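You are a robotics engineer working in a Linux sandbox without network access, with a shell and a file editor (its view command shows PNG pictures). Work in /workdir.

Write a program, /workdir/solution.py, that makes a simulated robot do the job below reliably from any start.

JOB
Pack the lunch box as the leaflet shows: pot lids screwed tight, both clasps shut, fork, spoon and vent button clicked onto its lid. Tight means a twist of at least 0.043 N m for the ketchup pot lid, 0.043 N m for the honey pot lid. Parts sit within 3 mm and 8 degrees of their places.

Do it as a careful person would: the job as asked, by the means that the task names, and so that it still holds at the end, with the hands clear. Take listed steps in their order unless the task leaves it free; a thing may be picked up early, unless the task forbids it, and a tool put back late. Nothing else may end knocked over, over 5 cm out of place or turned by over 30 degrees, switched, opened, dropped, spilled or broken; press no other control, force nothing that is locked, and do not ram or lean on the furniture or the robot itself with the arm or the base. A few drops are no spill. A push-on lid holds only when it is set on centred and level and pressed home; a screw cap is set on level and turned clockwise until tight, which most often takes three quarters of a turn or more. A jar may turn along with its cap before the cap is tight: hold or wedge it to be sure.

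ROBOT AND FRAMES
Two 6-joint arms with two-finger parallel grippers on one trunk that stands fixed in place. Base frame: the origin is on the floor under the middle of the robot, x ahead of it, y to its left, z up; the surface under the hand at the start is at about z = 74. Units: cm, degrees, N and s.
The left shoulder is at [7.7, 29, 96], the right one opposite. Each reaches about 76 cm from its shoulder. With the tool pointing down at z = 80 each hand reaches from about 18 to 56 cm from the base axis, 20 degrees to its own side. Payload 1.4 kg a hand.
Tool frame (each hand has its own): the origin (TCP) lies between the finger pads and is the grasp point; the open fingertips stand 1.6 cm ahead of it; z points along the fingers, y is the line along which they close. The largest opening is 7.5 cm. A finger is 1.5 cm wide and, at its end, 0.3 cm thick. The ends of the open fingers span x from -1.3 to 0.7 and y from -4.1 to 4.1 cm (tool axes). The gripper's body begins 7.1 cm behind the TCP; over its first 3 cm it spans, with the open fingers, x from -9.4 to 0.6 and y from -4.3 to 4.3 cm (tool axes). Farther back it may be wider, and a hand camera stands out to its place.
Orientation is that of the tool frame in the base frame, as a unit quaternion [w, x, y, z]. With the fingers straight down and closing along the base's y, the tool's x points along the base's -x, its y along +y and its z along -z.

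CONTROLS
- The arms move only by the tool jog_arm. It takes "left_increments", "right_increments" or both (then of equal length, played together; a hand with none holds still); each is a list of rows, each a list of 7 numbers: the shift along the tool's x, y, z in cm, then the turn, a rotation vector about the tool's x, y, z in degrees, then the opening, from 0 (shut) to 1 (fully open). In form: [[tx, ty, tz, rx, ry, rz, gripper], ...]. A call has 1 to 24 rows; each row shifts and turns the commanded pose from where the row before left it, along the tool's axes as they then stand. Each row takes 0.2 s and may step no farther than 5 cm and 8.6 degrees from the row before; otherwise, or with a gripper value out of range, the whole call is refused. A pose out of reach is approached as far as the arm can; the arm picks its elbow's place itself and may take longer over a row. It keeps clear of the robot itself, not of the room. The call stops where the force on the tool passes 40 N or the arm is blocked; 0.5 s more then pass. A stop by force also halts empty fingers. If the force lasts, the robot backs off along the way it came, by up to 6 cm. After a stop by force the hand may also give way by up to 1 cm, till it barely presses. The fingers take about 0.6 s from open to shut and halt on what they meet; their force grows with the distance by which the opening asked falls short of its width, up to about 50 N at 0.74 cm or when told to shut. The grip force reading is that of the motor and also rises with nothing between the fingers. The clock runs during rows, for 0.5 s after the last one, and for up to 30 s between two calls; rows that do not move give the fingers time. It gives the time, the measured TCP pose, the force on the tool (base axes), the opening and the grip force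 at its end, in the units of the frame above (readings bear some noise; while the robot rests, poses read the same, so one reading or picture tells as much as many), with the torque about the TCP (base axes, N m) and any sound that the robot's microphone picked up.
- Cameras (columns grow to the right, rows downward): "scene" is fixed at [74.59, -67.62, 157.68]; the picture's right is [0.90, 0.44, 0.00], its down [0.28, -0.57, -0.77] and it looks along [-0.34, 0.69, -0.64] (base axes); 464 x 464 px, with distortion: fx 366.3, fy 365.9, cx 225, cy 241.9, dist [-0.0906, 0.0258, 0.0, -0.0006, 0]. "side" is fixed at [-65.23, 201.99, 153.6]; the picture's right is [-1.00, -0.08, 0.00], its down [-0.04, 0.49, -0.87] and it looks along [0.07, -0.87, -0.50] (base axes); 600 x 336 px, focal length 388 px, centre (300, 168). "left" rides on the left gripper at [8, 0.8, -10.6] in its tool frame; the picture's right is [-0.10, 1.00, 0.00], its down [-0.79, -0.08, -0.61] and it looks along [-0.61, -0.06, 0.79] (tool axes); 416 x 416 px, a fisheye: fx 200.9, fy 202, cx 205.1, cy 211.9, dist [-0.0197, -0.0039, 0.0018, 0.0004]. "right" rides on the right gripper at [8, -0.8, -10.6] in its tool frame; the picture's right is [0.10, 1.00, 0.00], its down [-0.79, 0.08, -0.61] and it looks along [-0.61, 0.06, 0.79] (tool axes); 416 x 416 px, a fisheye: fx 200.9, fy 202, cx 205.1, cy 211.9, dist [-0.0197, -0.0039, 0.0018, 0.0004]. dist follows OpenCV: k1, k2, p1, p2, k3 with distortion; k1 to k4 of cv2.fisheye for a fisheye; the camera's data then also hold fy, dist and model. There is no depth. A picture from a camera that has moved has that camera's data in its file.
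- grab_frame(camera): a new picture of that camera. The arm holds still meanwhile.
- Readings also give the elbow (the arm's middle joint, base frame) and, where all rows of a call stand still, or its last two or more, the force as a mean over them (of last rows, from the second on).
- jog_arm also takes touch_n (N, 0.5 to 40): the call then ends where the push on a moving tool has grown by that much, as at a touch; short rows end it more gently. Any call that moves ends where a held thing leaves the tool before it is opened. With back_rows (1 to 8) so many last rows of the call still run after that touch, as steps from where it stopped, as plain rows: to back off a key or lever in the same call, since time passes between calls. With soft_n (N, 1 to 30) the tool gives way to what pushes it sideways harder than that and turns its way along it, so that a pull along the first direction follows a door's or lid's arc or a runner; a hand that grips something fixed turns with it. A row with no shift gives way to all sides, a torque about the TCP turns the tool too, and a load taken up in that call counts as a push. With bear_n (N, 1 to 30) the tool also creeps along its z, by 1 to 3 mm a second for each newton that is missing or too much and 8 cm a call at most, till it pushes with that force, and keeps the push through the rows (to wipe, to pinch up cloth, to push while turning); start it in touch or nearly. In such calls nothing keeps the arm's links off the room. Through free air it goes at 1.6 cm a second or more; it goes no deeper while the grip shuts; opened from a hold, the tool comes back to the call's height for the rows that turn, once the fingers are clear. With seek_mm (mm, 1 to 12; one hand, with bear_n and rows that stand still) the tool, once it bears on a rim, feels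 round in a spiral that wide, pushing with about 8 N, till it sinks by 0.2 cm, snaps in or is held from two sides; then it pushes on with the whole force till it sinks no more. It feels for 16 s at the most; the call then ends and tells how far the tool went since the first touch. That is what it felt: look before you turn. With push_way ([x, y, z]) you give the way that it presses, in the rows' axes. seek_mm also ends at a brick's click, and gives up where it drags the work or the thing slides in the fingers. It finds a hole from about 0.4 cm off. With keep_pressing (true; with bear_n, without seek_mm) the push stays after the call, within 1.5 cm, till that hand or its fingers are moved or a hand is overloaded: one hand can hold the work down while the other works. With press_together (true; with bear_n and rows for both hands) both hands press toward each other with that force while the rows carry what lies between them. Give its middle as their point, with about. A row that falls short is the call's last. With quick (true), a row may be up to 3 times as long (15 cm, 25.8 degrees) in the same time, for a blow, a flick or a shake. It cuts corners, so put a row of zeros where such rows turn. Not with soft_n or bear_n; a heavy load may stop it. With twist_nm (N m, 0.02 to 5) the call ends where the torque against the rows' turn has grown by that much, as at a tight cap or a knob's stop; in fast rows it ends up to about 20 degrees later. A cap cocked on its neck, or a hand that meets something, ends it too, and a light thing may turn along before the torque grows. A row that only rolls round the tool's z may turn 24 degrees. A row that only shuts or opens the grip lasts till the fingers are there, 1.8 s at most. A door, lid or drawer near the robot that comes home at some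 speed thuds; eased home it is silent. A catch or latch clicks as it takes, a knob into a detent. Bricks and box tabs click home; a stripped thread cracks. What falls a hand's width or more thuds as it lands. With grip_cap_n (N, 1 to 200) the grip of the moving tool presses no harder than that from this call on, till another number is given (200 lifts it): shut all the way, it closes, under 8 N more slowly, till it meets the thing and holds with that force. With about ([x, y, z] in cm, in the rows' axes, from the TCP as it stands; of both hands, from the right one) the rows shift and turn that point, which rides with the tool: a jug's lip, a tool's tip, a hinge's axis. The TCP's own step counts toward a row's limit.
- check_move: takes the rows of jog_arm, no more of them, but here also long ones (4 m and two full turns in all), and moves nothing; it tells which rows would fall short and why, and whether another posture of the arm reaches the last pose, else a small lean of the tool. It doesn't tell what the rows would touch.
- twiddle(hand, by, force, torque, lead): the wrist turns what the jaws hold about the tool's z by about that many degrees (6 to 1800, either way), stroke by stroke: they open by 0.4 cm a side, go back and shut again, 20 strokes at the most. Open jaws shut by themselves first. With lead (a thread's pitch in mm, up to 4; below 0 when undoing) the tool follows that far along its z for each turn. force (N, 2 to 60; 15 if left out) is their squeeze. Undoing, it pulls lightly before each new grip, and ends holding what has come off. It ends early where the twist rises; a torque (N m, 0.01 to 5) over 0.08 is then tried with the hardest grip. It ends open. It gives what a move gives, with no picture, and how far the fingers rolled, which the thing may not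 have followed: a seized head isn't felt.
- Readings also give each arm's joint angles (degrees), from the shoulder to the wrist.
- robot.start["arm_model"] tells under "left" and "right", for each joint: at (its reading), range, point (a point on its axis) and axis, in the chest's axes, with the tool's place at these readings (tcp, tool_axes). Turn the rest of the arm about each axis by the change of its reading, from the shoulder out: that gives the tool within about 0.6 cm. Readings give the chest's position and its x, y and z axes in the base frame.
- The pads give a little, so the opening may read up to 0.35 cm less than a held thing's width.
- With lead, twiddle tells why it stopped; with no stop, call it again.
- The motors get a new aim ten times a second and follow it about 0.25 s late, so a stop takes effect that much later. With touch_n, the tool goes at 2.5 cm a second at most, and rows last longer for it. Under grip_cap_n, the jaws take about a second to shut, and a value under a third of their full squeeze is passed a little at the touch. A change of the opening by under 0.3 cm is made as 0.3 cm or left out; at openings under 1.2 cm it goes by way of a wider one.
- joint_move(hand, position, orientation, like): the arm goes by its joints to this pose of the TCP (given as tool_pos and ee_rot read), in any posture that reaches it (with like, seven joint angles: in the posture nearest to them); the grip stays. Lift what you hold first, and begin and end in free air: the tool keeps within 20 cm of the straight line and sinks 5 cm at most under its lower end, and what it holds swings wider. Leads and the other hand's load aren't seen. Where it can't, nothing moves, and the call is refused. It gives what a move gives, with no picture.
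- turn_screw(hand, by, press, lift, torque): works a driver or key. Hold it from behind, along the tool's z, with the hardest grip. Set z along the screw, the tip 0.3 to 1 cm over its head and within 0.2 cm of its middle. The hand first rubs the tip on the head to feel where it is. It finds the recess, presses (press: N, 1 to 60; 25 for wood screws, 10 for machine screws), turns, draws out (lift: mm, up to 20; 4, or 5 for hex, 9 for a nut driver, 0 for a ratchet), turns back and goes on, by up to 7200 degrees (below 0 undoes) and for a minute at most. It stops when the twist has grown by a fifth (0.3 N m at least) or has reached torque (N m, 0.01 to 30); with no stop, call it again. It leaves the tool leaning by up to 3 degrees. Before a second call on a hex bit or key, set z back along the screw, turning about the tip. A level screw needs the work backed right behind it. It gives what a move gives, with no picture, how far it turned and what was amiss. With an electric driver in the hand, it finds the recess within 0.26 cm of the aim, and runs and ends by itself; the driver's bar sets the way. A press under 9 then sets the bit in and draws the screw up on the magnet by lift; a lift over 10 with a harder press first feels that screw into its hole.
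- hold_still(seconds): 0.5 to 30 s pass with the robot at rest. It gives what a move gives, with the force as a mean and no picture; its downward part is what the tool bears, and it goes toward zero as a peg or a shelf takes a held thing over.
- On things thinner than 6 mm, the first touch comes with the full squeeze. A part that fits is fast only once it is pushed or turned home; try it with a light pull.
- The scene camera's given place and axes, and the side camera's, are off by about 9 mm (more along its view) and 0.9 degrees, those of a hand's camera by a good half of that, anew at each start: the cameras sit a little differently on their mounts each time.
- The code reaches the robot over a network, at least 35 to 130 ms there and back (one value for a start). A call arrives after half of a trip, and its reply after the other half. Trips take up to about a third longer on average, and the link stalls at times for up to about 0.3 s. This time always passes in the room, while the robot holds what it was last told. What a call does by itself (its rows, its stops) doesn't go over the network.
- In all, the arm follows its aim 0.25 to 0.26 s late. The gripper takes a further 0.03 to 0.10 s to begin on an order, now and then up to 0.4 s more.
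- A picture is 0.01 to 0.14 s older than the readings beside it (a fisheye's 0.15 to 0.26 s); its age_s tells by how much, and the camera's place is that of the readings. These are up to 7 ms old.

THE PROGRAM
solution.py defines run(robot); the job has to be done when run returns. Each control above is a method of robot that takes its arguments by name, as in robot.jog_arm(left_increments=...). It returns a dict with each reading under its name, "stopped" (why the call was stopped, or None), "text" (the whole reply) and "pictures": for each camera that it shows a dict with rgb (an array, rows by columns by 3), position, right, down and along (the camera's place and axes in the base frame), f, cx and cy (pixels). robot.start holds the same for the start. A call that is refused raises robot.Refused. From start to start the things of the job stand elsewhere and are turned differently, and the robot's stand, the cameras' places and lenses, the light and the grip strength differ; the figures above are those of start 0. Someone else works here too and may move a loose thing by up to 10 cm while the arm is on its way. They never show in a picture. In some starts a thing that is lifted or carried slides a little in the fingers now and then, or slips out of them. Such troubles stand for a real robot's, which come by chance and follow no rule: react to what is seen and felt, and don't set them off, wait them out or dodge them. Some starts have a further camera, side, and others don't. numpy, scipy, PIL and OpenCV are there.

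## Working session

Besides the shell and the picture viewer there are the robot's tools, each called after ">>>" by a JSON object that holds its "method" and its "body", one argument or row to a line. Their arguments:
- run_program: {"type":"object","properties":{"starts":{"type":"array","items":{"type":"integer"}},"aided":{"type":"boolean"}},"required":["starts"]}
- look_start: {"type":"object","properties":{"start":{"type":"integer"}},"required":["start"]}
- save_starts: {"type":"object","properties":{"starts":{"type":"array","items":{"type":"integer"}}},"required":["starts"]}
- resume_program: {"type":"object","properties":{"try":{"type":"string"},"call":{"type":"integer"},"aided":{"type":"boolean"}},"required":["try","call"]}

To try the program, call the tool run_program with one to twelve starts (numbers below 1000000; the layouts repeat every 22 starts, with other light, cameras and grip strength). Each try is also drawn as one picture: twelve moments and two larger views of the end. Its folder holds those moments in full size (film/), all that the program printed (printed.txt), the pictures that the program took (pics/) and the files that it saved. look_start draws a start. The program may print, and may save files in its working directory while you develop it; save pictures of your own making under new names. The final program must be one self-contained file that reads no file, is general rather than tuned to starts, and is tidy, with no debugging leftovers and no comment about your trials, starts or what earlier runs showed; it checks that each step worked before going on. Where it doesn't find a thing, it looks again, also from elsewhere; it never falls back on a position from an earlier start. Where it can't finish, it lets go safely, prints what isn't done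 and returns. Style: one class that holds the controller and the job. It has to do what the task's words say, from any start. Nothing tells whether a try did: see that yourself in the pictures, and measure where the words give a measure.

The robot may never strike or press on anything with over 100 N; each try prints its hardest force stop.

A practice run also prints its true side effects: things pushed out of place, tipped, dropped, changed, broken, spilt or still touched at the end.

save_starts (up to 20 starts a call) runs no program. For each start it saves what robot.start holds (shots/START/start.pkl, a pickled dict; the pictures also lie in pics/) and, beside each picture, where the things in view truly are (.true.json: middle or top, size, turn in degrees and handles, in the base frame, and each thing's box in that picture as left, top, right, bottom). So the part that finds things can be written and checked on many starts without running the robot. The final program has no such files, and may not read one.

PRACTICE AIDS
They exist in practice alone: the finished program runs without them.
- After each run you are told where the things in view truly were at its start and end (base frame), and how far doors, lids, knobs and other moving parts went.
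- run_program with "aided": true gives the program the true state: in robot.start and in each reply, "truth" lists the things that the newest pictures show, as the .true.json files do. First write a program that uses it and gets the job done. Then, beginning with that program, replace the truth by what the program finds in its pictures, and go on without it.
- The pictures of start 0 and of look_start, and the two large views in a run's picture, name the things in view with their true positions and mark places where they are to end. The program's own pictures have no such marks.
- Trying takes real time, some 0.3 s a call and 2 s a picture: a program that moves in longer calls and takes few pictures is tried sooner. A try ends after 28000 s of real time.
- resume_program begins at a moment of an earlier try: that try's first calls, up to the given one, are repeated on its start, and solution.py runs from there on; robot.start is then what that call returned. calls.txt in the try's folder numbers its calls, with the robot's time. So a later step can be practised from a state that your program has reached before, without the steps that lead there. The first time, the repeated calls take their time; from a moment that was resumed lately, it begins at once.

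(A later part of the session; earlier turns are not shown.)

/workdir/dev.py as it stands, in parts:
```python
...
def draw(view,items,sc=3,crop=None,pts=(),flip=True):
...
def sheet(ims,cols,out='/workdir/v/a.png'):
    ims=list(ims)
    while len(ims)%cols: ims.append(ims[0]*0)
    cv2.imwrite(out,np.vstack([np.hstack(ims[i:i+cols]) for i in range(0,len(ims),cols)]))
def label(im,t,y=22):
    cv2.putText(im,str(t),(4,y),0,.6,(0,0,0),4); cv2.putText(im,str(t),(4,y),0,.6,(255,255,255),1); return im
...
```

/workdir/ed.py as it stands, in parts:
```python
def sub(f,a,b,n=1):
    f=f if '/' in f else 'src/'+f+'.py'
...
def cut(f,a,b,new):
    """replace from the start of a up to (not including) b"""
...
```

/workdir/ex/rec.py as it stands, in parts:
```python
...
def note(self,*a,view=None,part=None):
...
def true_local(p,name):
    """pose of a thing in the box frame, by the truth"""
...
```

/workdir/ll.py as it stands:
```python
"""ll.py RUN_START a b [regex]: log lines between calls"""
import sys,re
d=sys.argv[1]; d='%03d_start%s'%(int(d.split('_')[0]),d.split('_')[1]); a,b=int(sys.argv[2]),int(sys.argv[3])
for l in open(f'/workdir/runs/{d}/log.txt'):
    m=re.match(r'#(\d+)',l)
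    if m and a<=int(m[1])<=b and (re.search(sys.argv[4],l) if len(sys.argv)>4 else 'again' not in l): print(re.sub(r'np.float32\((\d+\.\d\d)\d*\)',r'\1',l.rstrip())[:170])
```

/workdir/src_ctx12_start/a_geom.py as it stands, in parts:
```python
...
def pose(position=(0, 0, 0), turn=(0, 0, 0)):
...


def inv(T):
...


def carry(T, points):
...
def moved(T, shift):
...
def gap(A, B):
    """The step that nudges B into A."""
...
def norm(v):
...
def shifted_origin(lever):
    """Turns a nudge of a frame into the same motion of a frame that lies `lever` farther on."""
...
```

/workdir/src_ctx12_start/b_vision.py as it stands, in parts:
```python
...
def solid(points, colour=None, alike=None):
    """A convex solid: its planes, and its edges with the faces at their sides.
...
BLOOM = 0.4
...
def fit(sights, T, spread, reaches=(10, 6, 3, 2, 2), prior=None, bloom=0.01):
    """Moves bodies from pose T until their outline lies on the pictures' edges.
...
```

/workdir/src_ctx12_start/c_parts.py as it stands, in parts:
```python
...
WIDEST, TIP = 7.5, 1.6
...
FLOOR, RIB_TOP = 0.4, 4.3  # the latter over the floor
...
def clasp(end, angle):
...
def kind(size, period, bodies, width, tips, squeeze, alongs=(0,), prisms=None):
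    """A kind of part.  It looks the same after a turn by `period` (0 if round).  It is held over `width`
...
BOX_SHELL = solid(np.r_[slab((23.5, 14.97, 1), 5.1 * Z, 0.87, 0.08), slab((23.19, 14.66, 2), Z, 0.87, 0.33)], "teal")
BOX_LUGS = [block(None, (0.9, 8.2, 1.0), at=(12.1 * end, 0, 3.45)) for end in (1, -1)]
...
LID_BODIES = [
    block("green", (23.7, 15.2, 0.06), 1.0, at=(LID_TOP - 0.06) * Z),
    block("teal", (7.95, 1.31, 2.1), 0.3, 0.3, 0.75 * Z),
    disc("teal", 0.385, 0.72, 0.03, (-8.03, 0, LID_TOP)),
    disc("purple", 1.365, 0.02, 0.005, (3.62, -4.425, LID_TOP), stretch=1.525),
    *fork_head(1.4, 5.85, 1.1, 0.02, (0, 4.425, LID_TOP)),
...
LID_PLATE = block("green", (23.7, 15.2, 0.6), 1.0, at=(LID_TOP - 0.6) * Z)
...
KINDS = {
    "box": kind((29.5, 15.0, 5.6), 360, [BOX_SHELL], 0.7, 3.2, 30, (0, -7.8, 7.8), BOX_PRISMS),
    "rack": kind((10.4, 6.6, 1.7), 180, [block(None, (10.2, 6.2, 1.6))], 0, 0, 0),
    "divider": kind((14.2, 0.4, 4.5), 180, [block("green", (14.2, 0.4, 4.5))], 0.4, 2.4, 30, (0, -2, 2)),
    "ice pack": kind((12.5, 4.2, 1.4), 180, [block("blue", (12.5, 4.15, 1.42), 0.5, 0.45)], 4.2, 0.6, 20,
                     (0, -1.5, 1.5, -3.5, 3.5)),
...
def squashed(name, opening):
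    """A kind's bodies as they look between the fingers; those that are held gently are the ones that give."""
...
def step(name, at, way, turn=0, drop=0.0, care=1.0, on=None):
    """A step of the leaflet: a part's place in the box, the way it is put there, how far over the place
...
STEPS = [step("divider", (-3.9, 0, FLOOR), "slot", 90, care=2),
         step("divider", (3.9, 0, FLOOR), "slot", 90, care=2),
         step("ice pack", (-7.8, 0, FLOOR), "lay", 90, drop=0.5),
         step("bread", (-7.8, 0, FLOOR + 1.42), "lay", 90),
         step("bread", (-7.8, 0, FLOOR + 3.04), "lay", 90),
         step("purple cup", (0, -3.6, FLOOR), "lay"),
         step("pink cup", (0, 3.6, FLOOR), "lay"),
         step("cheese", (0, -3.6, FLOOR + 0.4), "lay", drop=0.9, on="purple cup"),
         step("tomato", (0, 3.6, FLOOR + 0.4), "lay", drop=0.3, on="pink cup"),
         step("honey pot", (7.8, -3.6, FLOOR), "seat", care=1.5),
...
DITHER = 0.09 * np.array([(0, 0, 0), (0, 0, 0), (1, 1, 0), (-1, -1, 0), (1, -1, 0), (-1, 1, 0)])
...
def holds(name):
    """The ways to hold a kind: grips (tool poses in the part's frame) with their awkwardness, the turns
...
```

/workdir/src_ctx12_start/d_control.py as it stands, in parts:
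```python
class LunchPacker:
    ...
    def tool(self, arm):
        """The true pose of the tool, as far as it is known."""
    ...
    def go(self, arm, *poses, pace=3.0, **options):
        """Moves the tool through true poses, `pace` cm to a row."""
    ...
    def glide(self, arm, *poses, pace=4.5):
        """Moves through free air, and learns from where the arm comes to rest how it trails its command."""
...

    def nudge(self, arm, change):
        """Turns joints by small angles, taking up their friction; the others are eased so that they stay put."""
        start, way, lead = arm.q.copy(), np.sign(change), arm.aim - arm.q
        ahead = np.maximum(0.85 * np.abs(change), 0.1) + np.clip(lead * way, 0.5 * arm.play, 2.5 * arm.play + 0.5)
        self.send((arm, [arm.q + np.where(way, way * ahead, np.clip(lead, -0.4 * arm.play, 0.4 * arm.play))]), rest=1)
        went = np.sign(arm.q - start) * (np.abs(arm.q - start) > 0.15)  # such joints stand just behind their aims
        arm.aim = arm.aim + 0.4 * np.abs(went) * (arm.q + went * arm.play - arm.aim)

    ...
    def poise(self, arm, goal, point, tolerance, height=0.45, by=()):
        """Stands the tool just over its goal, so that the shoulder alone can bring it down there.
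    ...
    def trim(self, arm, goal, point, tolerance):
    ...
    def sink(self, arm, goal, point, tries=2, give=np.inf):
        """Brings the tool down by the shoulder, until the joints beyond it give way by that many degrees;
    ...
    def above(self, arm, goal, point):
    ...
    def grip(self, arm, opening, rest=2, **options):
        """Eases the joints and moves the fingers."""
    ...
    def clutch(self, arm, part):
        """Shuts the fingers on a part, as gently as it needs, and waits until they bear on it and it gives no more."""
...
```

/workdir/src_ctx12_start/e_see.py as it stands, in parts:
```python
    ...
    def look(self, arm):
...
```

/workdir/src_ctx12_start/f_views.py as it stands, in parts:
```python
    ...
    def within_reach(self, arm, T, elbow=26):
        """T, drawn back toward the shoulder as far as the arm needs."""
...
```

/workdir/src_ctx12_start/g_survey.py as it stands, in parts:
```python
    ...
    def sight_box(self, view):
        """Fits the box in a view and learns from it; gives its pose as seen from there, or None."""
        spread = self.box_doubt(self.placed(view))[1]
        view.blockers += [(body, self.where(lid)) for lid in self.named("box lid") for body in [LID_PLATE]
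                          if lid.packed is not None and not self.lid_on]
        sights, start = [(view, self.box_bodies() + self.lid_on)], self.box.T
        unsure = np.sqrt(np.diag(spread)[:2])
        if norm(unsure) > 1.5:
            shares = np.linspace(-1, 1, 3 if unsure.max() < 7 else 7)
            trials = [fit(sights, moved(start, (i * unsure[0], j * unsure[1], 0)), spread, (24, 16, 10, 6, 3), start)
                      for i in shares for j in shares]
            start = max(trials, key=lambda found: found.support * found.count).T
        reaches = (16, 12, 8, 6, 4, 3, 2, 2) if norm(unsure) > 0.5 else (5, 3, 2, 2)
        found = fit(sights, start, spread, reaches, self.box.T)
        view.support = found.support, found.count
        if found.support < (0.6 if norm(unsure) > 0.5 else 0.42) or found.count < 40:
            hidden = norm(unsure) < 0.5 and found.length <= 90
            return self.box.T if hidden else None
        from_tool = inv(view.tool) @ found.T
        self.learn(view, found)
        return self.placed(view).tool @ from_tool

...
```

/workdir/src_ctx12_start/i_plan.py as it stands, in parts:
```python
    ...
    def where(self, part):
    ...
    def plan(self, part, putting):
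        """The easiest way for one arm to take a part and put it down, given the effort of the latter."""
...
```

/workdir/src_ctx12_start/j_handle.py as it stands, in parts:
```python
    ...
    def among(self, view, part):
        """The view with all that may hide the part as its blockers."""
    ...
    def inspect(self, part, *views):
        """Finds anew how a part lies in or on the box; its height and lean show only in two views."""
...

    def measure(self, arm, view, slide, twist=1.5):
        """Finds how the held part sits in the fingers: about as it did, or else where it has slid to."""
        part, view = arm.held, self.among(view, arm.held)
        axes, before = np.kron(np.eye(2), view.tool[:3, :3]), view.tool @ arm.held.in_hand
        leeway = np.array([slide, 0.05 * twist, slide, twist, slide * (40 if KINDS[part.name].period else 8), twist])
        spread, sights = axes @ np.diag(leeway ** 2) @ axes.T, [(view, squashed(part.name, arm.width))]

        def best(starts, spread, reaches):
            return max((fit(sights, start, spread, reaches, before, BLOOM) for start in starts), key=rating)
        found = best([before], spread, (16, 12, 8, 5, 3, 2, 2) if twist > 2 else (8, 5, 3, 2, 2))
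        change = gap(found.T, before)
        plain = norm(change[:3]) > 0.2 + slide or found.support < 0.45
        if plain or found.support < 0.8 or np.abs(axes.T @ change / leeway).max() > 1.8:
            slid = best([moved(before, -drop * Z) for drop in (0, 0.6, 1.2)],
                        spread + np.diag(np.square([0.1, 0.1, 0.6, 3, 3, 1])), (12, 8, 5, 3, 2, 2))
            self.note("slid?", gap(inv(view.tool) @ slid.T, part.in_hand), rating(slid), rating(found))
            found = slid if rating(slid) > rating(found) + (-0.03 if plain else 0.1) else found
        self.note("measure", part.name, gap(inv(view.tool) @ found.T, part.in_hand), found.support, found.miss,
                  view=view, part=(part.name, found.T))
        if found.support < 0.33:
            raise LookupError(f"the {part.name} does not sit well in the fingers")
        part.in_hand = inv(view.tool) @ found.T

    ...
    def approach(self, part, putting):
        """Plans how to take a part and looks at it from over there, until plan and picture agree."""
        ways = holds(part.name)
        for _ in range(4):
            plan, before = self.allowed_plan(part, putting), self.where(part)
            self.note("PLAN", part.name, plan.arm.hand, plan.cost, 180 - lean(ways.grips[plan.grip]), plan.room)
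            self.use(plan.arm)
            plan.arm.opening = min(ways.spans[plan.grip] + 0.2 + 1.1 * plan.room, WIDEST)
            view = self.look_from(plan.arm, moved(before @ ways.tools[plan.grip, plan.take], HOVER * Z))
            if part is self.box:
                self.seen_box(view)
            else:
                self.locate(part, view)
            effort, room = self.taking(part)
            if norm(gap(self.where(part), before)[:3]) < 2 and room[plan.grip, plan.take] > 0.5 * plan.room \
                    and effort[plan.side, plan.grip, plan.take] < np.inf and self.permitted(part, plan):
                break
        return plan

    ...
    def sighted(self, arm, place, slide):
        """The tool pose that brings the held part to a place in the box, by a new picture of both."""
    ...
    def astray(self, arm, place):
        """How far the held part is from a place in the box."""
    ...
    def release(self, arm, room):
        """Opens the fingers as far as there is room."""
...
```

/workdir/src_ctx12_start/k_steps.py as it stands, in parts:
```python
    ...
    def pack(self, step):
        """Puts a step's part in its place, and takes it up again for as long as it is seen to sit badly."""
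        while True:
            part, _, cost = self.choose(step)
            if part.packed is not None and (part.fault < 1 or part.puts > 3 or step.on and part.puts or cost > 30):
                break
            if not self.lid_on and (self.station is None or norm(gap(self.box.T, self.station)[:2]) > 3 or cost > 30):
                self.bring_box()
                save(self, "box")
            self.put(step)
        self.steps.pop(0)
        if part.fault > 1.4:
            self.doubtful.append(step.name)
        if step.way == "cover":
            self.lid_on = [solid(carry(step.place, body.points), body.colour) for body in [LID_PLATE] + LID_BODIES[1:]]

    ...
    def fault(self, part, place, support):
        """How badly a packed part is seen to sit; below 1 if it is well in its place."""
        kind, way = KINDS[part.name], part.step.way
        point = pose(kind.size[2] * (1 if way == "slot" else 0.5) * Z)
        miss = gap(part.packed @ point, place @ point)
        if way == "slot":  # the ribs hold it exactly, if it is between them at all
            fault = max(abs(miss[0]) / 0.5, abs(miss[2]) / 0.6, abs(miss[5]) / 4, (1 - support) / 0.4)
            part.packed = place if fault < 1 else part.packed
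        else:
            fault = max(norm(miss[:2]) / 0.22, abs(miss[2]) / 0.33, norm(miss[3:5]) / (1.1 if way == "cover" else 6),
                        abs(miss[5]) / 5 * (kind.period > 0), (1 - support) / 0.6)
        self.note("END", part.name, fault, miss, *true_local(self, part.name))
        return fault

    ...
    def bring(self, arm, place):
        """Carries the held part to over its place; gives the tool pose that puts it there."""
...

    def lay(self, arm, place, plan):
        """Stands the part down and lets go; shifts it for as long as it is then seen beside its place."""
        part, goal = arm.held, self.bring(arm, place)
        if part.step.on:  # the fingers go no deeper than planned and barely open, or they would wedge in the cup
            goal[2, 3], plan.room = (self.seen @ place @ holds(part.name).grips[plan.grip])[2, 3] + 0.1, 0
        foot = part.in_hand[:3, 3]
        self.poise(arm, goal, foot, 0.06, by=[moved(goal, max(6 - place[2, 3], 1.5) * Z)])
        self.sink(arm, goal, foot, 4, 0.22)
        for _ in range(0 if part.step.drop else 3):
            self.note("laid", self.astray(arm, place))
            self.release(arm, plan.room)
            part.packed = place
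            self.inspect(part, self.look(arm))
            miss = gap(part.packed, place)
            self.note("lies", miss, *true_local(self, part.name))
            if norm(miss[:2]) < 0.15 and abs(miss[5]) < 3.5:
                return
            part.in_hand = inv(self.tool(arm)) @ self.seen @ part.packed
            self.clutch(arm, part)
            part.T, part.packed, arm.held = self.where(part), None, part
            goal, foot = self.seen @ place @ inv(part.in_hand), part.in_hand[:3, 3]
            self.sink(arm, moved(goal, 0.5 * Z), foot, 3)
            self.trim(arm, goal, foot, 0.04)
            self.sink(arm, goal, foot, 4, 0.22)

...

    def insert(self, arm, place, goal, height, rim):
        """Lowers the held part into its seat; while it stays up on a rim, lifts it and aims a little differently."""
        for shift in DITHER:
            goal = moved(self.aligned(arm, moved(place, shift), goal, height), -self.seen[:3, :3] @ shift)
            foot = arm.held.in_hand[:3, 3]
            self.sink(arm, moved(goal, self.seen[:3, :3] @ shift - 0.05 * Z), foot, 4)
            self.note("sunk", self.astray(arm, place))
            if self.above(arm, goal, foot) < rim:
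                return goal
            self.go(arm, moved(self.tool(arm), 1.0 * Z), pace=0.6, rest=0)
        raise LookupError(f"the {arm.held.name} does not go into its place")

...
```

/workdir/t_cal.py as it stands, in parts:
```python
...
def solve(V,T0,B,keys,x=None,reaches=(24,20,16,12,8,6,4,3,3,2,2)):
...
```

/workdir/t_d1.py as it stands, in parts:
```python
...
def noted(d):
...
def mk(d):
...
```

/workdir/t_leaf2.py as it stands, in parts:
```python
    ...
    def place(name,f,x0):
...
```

View /workdir/v/a.png

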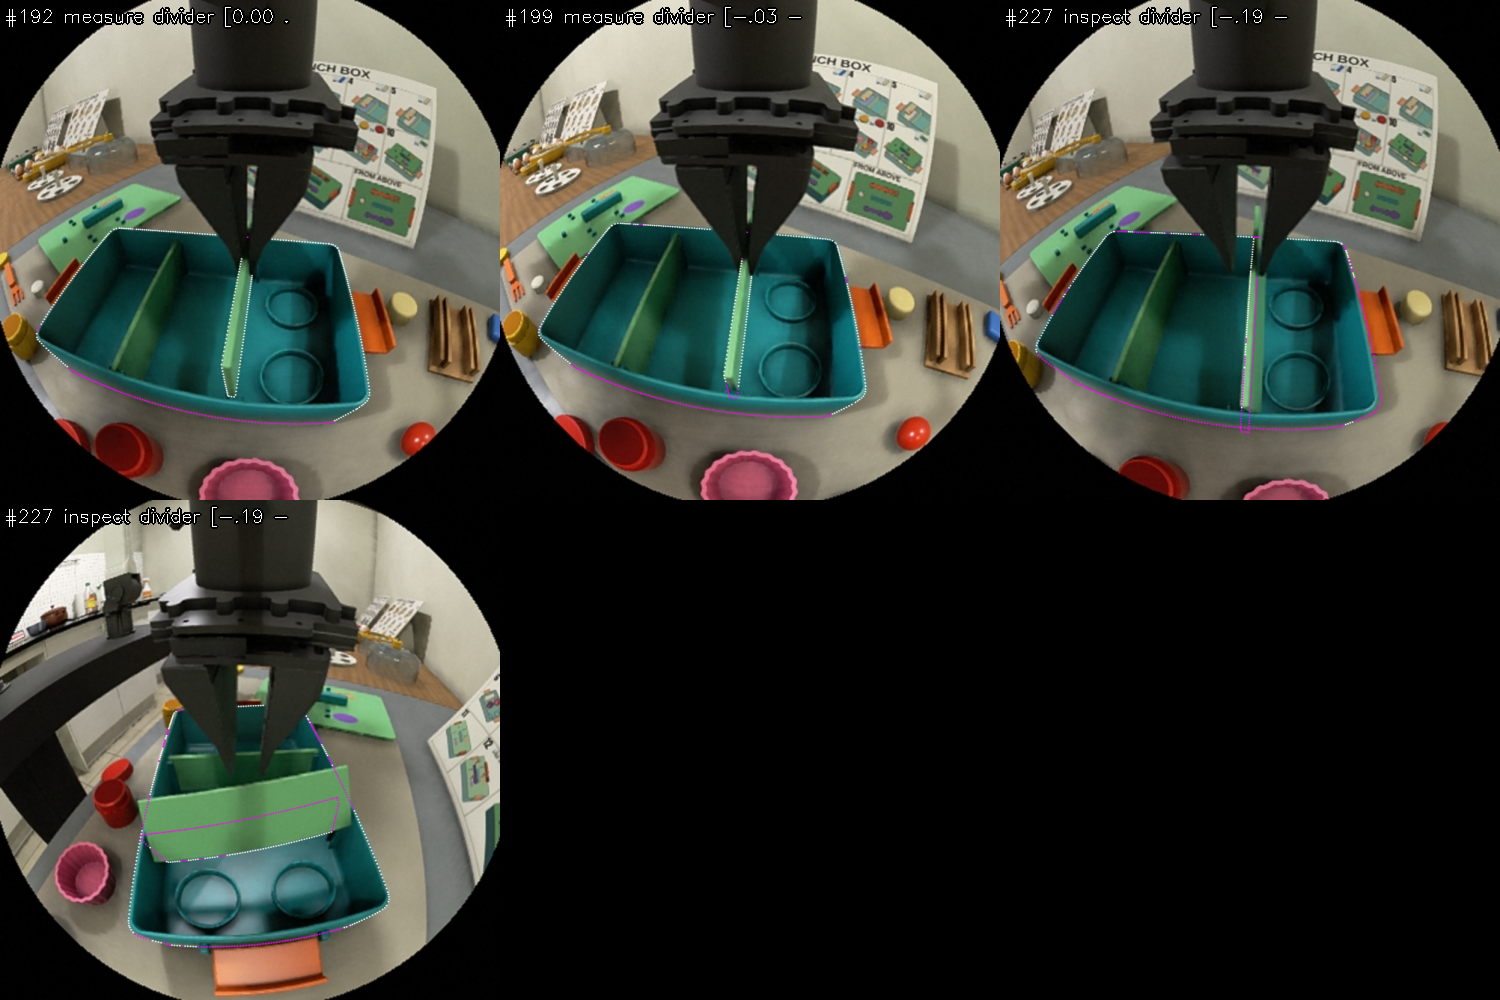

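```bash
cd /workdir && grep -H nobox runs/0{38,40,48,50}_*/log.txt | sed -E 's/runs.0//; s/_start/_/; s/.log.txt//; s/np.float32\(([0-9]+)[^)]*\)/\1/; s/ nobox//' | awk '{printf "%s  ", $0} END{print ""}' | cut -c1-2500; python3 ll.py 50_14 700 735 '.' | grep -v -E 'slid|inspect' | cut -c1-120; sed -n '/^def shifted_origin/,/^$/p;/^def turned/,/^$/p;/^def nudged/,/^$/p;/^def gap/,/^$/p' src/a_geom.py
```

```text
38_6:#150 (0, np.float32(5.0737514))  38_6:#150 (0, np.float32(98.09433))  38_7:#207 (0, np.float32(95.59488))  38_7:#207 (0, np.float32(98.36339))  38_7:#207 (0, np.float32(141.72105))  38_8:#214 (0, np.float32(63.768726))  38_8:#214 (0, np.float32(80.82756))  38_8:#214 (0, np.float32(122.773575))  40_11:#714 (0, np.float32(3.2611763))  40_11:#714 (0, np.float32(10.2212925))  40_11:#714 (0, np.float32(78.33307))  40_11:#762 (0, np.float32(2.6264951))  40_11:#762 (0, np.float32(24.167265))  40_11:#762 (0, np.float32(97.43674))  40_11:#810 (0, np.float32(5.129175))  40_11:#810 (0, np.float32(12.745677))  40_11:#810 (0, np.float32(101.43562))  40_11:#858 (0, np.float32(3.4755669))  40_11:#858 (0, np.float32(9.352611))  40_11:#858 (0, np.float32(16.18747))  40_11:#906 (0, np.float32(3.6611705))  40_11:#906 (0, np.float32(23.400452))  40_11:#906 (0, np.float32(97.29731))  40_2:#971 (0, np.float32(138.34595))  40_2:#971 (0, np.float32(139.04628))  40_2:#971 (0, np.float32(138.78357))  40_2:#1021 (0, np.float32(200.79193))  40_2:#1021 (0, np.float32(201.33179))  40_2:#1021 (0, np.float32(197.03091))  40_2:#1069 (0, np.float32(139.60435))  40_2:#1069 (0, np.float32(140.85915))  40_2:#1069 (0, np.float32(142.0949))  40_2:#1134 (0, np.float32(160.03899))  40_2:#1134 (0, np.float32(160.30591))  40_2:#1134 (0, np.float32(159.13687))  40_2:#1184 (0, np.float32(205.97432))  40_2:#1184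 (0, np.float32(203.66814))  40_2:#1184 (0, np.float32(207.45187))  40_2:#1232 (0, np.float32(138.95284))  40_2:#1232 (0, np.float32(138.33177))  40_2:#1232 (0, np.float32(139.98248))  50_14:#528 (0, np.float32(108.59919))  50_14:#993 (0, np.float32(194.86803))  50_14:#993 (0, np.float32(195.9537))  50_14:#993 (0, np.float32(195.99118))  50_14:#1060 (0, np.float32(193.71765))  50_14:#1060 (0, np.float32(194.42087))  50_14:#1060 (0, np.float32(194.59521))  50_14:#1127 (0, np.float32(197.34067))  50_16:#178 (0, np.float32(79.41831))  50_16:#192 (0, np.float32(73.378296))  50_18:#770 (0, np.float32(47.731533))  50_18:#919 (0, np.float32(221.40778))  50_20:#217 (0, np.float32(95.15563))  50_21:#652 (0, np.float32(50.348534))  50_21:#652 (0, np.float32(51.12123))  50_21:#652 (0, np.float32(51.764874))  
#704 aligned [-.03 .28 1.15 .58 .92 .07]
#707 sunk [-.01 -.11 .04 -.52 .90 .02]
#707 put [-.01 -.11 .04 -.52 .90 .02] 63.22 0.56
#712 END honey pot 1.19 [-.06 -.01 -.00 5.34 4.72 -1.23] [7.88 -3.68 .40 -137.0 .00]
#712 PLAN honey pot right 1.67 7.00 0.15
#718 down [0.03 .05 .12 .03 -.15 .03]
#719 picked [0.04 .05 .14 .05 -.18 .03] 4.02 11.20
#721 !! [] stopped in row 7 (right hand): the held thing left the tool; the commanded pose is now the measured one
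#721 TROUBLE the honey pot has slipped out of the fingers lose:927 < send:908 < go:972 < glide:977 < travel:1635
def nudged(T, step):
    """T shifted by step[:3] and turned about its own origin by step[3:], in base axes."""
    step = np.asarray(step, float)
    return pose(T[:3, 3] + step[:3], rot(step[3:]) @ T[:3, :3])

def turned(T, point, angle):
    """T turned about the upright line through one of its own points."""
    pivot = pose(carry(T, point))
    return pivot @ pose(turn=angle * Z) @ inv(pivot) @ T

def gap(A, B):
    """The step that nudges B into A."""
    return np.r_[A[:3, 3] - B[:3, 3], rotvec(A[:3, :3] @ B[:3, :3].T)]

def shifted_origin(lever):
    """Turns a nudge of a frame into the same motion of a frame that lies `lever` farther on."""
    out = np.eye(6)
    out[:3, 3:] = np.radians(np.cross(np.eye(3), lever).T)
    return out
```

```bash
cd /workdir && cat > t_nb.py <<'E'
from t_d1 import *
ims=[]
for run,n in (('050_start14',993),('050_start18',919),('050_start21',652)):
    d=[d for d in noted('runs/'+run) if d['n']==n and 'nobox' in d['line']][0]; v=mk(d)
    shut=n!=652
    lid=[solid(carry(STEPS[13].place,b.points),b.colour) for b in [LID_PLATE]+LID_BODIES[1:]] if shut else []
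    B=[BOX_SHELL]+BOX_LUGS+clasp(1,90. if shut else -6.)+clasp(-1,90. if shut else -6.)+lid
    f=fit([(v,B)],d['things'][0][1],(.6,.6,.1,.3,.3,3),(16,12,8,6,4,3,2,2)); print(d['line'],f.support,f.length,gap(f.T,d['things'][0][1]).round(2))
    ims.append(label(cv2.resize(draw(v,[(B,f.T)],2),(600,600),interpolation=cv2.INTER_AREA),run))
sheet(ims,3)
E
python3 t_nb.py
```

```text
#993 nobox (np.float32(0.5816956), np.float32(194.86803)) 0.5880508 336 [ 0.13 -0.05 -0.   -0.09  0.12 -0.02]
#919 nobox (np.float32(0.5904207), np.float32(221.40778)) 0.6167952 374 [ 0.08 -0.1  -0.03 -0.42  0.35  0.12]
#652 nobox (np.float32(0.39644516), np.float32(50.348534)) 0.19530815 299 [-0.05  0.07 -0.08 -0.02 -0.    0.1 ]
```

View /workdir/v/a.png

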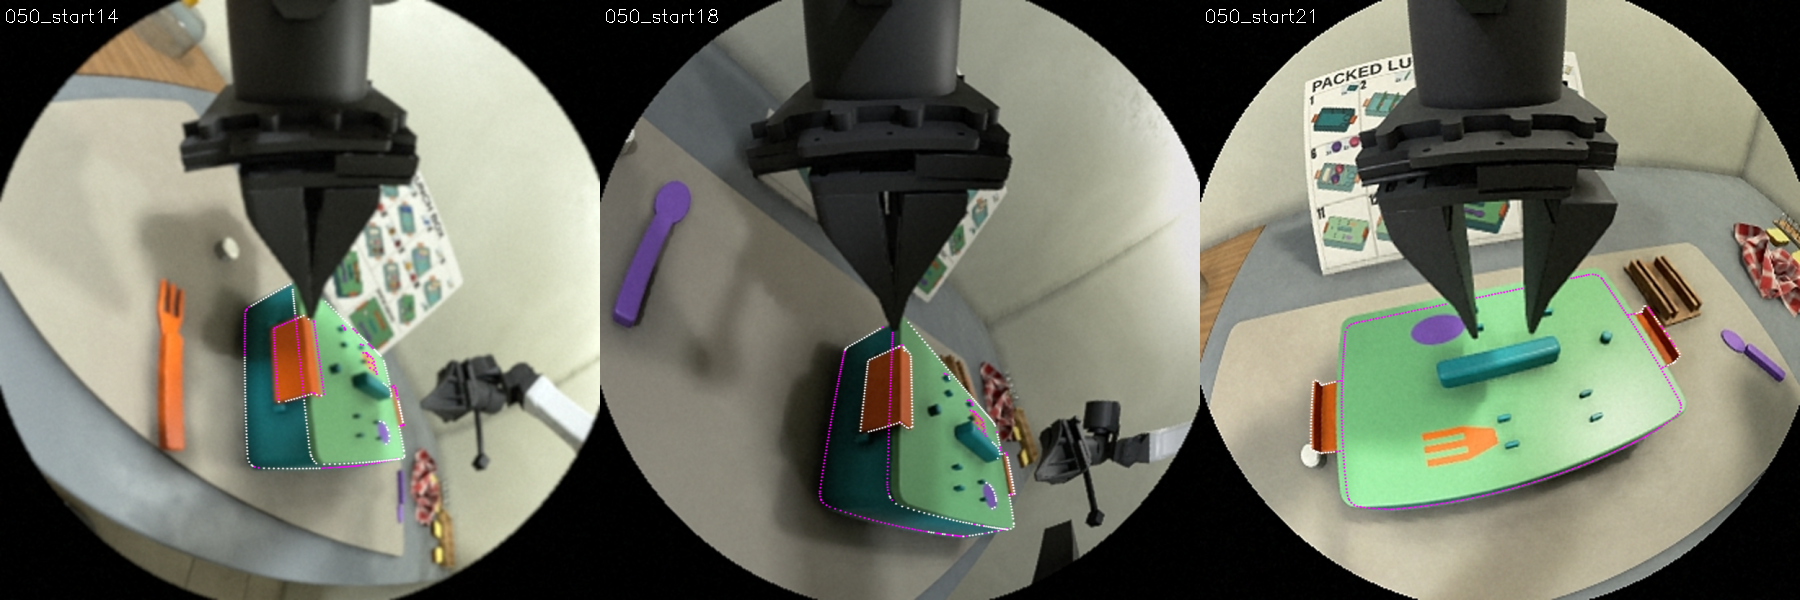

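```bash
cd /workdir && grep -h wall runs/050_*/log.txt | tr '\n' ';'; cat > /tmp/fix12a.py <<'E'
import sys; sys.path.insert(0,'/workdir')
from ed import *
# opening
sub('src/j_handle.py',"""            plan.arm.opening = min(ways.spans[plan.grip] + 0.2 + 1.1 * plan.room, WIDEST)
""","""            least = 0.8 if part.packed is None else 0  # the fingers' backs may edge a loose neighbour aside
            plan.arm.opening = min(ways.spans[plan.grip] + max(0.2 + 1.1 * plan.room, least), WIDEST)
""")
# measure about the pads, several tilts
cut('src/j_handle.py',"    def measure(self","        change = gap(found.T, before)",'''    def measure(self, arm, view, slide, twist=1.5):
        """Finds how the held part sits in the fingers: about as it did, or else where it has slid to."""
        part, view = arm.held, self.among(view, arm.held)
        before, pads, long = view.tool @ part.in_hand, view.tool @ pose(Z), KINDS[part.name].period > 0
        axes = shifted_origin(before[:3, 3] - pads[:3, 3]) @ np.kron(np.eye(2), view.tool[:3, :3])
        leeway = np.array([slide, 0.05 * twist, slide, twist, slide * (40 if long else 8), twist])
        spread, sights = axes @ np.diag(leeway ** 2) @ axes.T, [(view, squashed(part.name, arm.width))]

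        def best(starts, spread, reaches):
            return max((fit(sights, start, spread, reaches, before, BLOOM) for start in starts), key=rating)
        tilts = (0, 6, -6) if long and slide > 0.1 else (0,)
        found = best([pads @ pose(turn=tilt * Y) @ inv(pads) @ before for tilt in tilts], spread,
                     (16, 12, 8, 5, 3, 2, 2) if twist > 2 else (8, 5, 3, 2, 2))
''')
sub('src/j_handle.py',"np.abs(axes.T @ change / leeway).max() > 1.8","np.abs(np.linalg.solve(axes, change) / leeway).max() > 1.8")
# box thresholds
sub('src/g_survey.py',"""        if found.support < (0.6 if norm(unsure) > 0.5 else 0.42) or found.count < 40:
            hidden = norm(unsure) < 0.5 and found.length <= 90
""","""        far = norm(unsure) > 1.5 or norm(gap(found.T, self.box.T)[:2]) > 1
        if found.support < (0.6 if far else 0.44) or found.count < 40:
            hidden = norm(unsure) < 0.5 and found.length <= 140
""")
# back off
sub('src/d_control.py',"""    def nudge(self, arm, change):""",'''    def back_off(self, arm, height):
        """Lifts the tool after it has borne on something, which leaves it unknown how the arm trails its command."""
        T = self.within_reach(arm, moved(self.tool(arm), height * Z))
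        for _ in range(3):
            arm.moves = 0
            self.glide(arm, T, pace=0.7)
            if abs(self.above(arm, T, TIP * Z)) < 0.3:
                return

    def nudge(self, arm, change):''')
sub('src/k_steps.py',"""            self.go(arm, moved(self.tool(arm), 1.0 * Z), pace=0.6, rest=0)
""","""            self.back_off(arm, 1.0)
""")
cut('src/k_steps.py',"    def lay(self","    def insert(self",'''    def land(self, arm, goal, foot):
        """Brings the held part down to its goal, lining it up again where the arm gives way before it is there."""
        for _ in range(3):
            if self.sink(arm, goal, foot, 3, 0.22) < 0.15:
                return
            self.trim(arm, goal, foot, 0.04)

    def lay(self, arm, place, plan):
        """Stands the part down and lets go; shifts it for as long as it is then seen beside its place."""
        part, goal = arm.held, self.bring(arm, place)
        foot = part.in_hand[:3, 3]
        self.poise(arm, goal, foot, 0.06, by=[moved(goal, max(6 - place[2, 3], 1.5) * Z)])
        for _ in range(3):
            self.land(arm, goal, foot)
            self.note("laid", self.astray(arm, place))
            self.release(arm, plan.room)
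            part.packed = place
            self.inspect(part, self.look(arm))
            miss = gap(part.packed, place)
            self.note("lies", miss, *true_local(self, part.name))
            if norm(miss[:2]) < 0.15 and abs(miss[5]) < 3.5 or self.above(arm, goal, foot) > 0.25:
                return
            part.in_hand = inv(self.tool(arm)) @ self.seen @ part.packed
            self.clutch(arm, part)
            part.T, part.packed, arm.held = self.where(part), None, part
            goal, foot = self.seen @ place @ inv(part.in_hand), part.in_hand[:3, 3]
            self.sink(arm, moved(goal, 0.5 * Z), foot, 3)
            self.trim(arm, goal, foot, 0.04)
        self.land(arm, goal, foot)

    def dangle(self, arm, place, plan):
        """Holds the part just over its place, as deep as the fingers go, until it hangs there with the joints at ease."""
        part, goal = arm.held, self.bring(arm, place)
        if part.step.on:  # the fingers go no deeper than planned and barely open, or they would wedge in the cup
            goal[2, 3], plan.room = (self.seen @ place @ holds(part.name).grips[plan.grip])[2, 3] + 0.1, 0
        foot = part.in_hand[:3, 3]
        self.poise(arm, goal, foot, 0.06, by=[moved(goal, max(6 - place[2, 3], 1.5) * Z)])
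        self.land(arm, goal, foot)
        for _ in range(4):
            self.grip(arm, 0)
            self.note("hangs", self.astray(arm, place))
            if norm(self.astray(arm, place)[:2]) < 0.09:
                return
            self.trim(arm, moved(goal, self.above(arm, goal, foot) * Z), foot, 0.04)

    def slot(self, arm, place, plan):
        """A divider is as long as the box is wide, so it passes the rim askew and is turned square over the ribs."""
        goal = self.bring(arm, place)
        for shift in DITHER:
            foot = arm.held.in_hand[:3, 3]
            self.poise(arm, moved(goal, RIB_TOP * Z), foot, 0.12, 1.6)
            askew = self.askew(arm, moved(goal, (RIB_TOP + 0.42) * Z), 22)
            self.trim(arm, askew, foot, 0.08)
            self.note("askew", self.astray(arm, place))
            if self.sink(arm, askew, foot, 4) < 0.2:
                self.note("under rim", self.astray(arm, place))
                self.trim(arm, moved(goal, (RIB_TOP + 0.1) * Z), foot, 0.07)
                goal, foot = self.sighted(arm, place, 0.03), arm.held.in_hand[:3, 3]
                aim = moved(goal, self.seen[:3, 0] * shift[0])
                self.trim(arm, moved(aim, RIB_TOP * Z), foot, 0.035)
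                self.note("aligned", self.astray(arm, place))
                if abs(self.astray(arm, place)[5]) < 1.2 and self.above(arm, goal, foot) < RIB_TOP + 0.7 \\
                        and self.sink(arm, moved(aim, (RIB_TOP - 0.6) * Z), foot, 3) < 0.3:
                    self.note("rib", self.astray(arm, place))
                    self.go(arm, moved(goal, -0.1 * Z), pace=0.7)
                    if self.sink(arm, goal, foot) < 0.45:
                        return
            self.note("stuck", self.astray(arm, place))
            self.back_off(arm, RIB_TOP + 2.2 - self.above(arm, goal, foot))
            goal = self.sighted(arm, place, 0.12)
        raise LookupError("the divider does not go into its place")

''')
sub('src/c_parts.py','FLOOR), "lay", 90, drop=0.5)','FLOOR), "dangle", 90, drop=0.5)')
sub('src/c_parts.py','"lay", drop=0.9','"dangle", drop=0.9')
sub('src/c_parts.py','"lay", drop=0.3','"dangle", drop=0.3')
sub('src/k_steps.py',"""            if part.packed is not None and (part.fault < 1 or part.puts > 3 or step.on and part.puts or cost > 30):
""","""            if part.packed is not None and (part.fault < 1 or part.puts > (0 if step.way == "screw" else 3) or cost > 30):
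""")
sub('src/k_steps.py',"""            fault = max(norm(miss[:2]) / 0.22, abs(miss[2]) / 0.33, norm(miss[3:5]) / (1.1 if way == "cover" else 6),
                        abs(miss[5]) / 5 * (kind.period > 0), (1 - support) / 0.6)
""","""            fault = max(norm(miss[:2]) / (0.28 if part.step.on else 0.22), abs(miss[2]) / 0.33,
                        norm(miss[3:5]) / {"cover": 1.1, "seat": 11}.get(way, 6),
                        abs(miss[5]) / 5 * (kind.period > 0), (1 - support) / 0.6)
""")
E
python3 /tmp/fix12a.py && ./build.py ex/all.py && cat ex/all.py
```

```text
wall 2743 cpu 128 mem 270;wall 1412 cpu 125 mem 269;wall 2210 cpu 95 mem 269;wall 2070 cpu 95 mem 269;wall 2704 cpu 102 mem 269;wall 2203 cpu 148 mem 269;wall 1093 cpu 86 mem 268;wall 2150 cpu 91 mem 270;2285 lines
@guarded
def run(p):
    QUIET[0]=True; p.run()
```

```bash
cd /workdir && free -m | head -2; df -h /workdir | tail -1; du -sh runs; cat lg.py | head -30
```

```text
               total        used        free      shared  buff/cache   available
Mem:            3984         356        3437          13         433        3628
/dev/vda        252G  4.7G   77G   6% /
3.1G	runs
"""lg.py RUNNO [all]: one line per start with troubles and ends"""
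import sys,glob,re
for d in sorted(glob.glob(f'/workdir/runs/{int(sys.argv[1]):03d}_start*'),key=lambda d:int(d.split('start')[1])):
    try: L=open(d+'/log.txt').read().split('\n')
    except OSError: print(d,'no log'); continue
    sv=[l for l in L if 'SAVED' in l]; print('==',d.split('/')[-1],sv[-1] if sv else '',L[-2] if L[-2].startswith('wall') else 'running '+L[-2][:30])
    for l in L:
        m=re.match(r'(#\d+) END (.*?) ([\d.]+) \[(.*?)\](.*)',l)
        if m and float(m[3])>=1 or re.search('TROUBLE|EXC|!!|nobox|missing',l) and 'heard: click' not in l: print('  ',l[:210])
```

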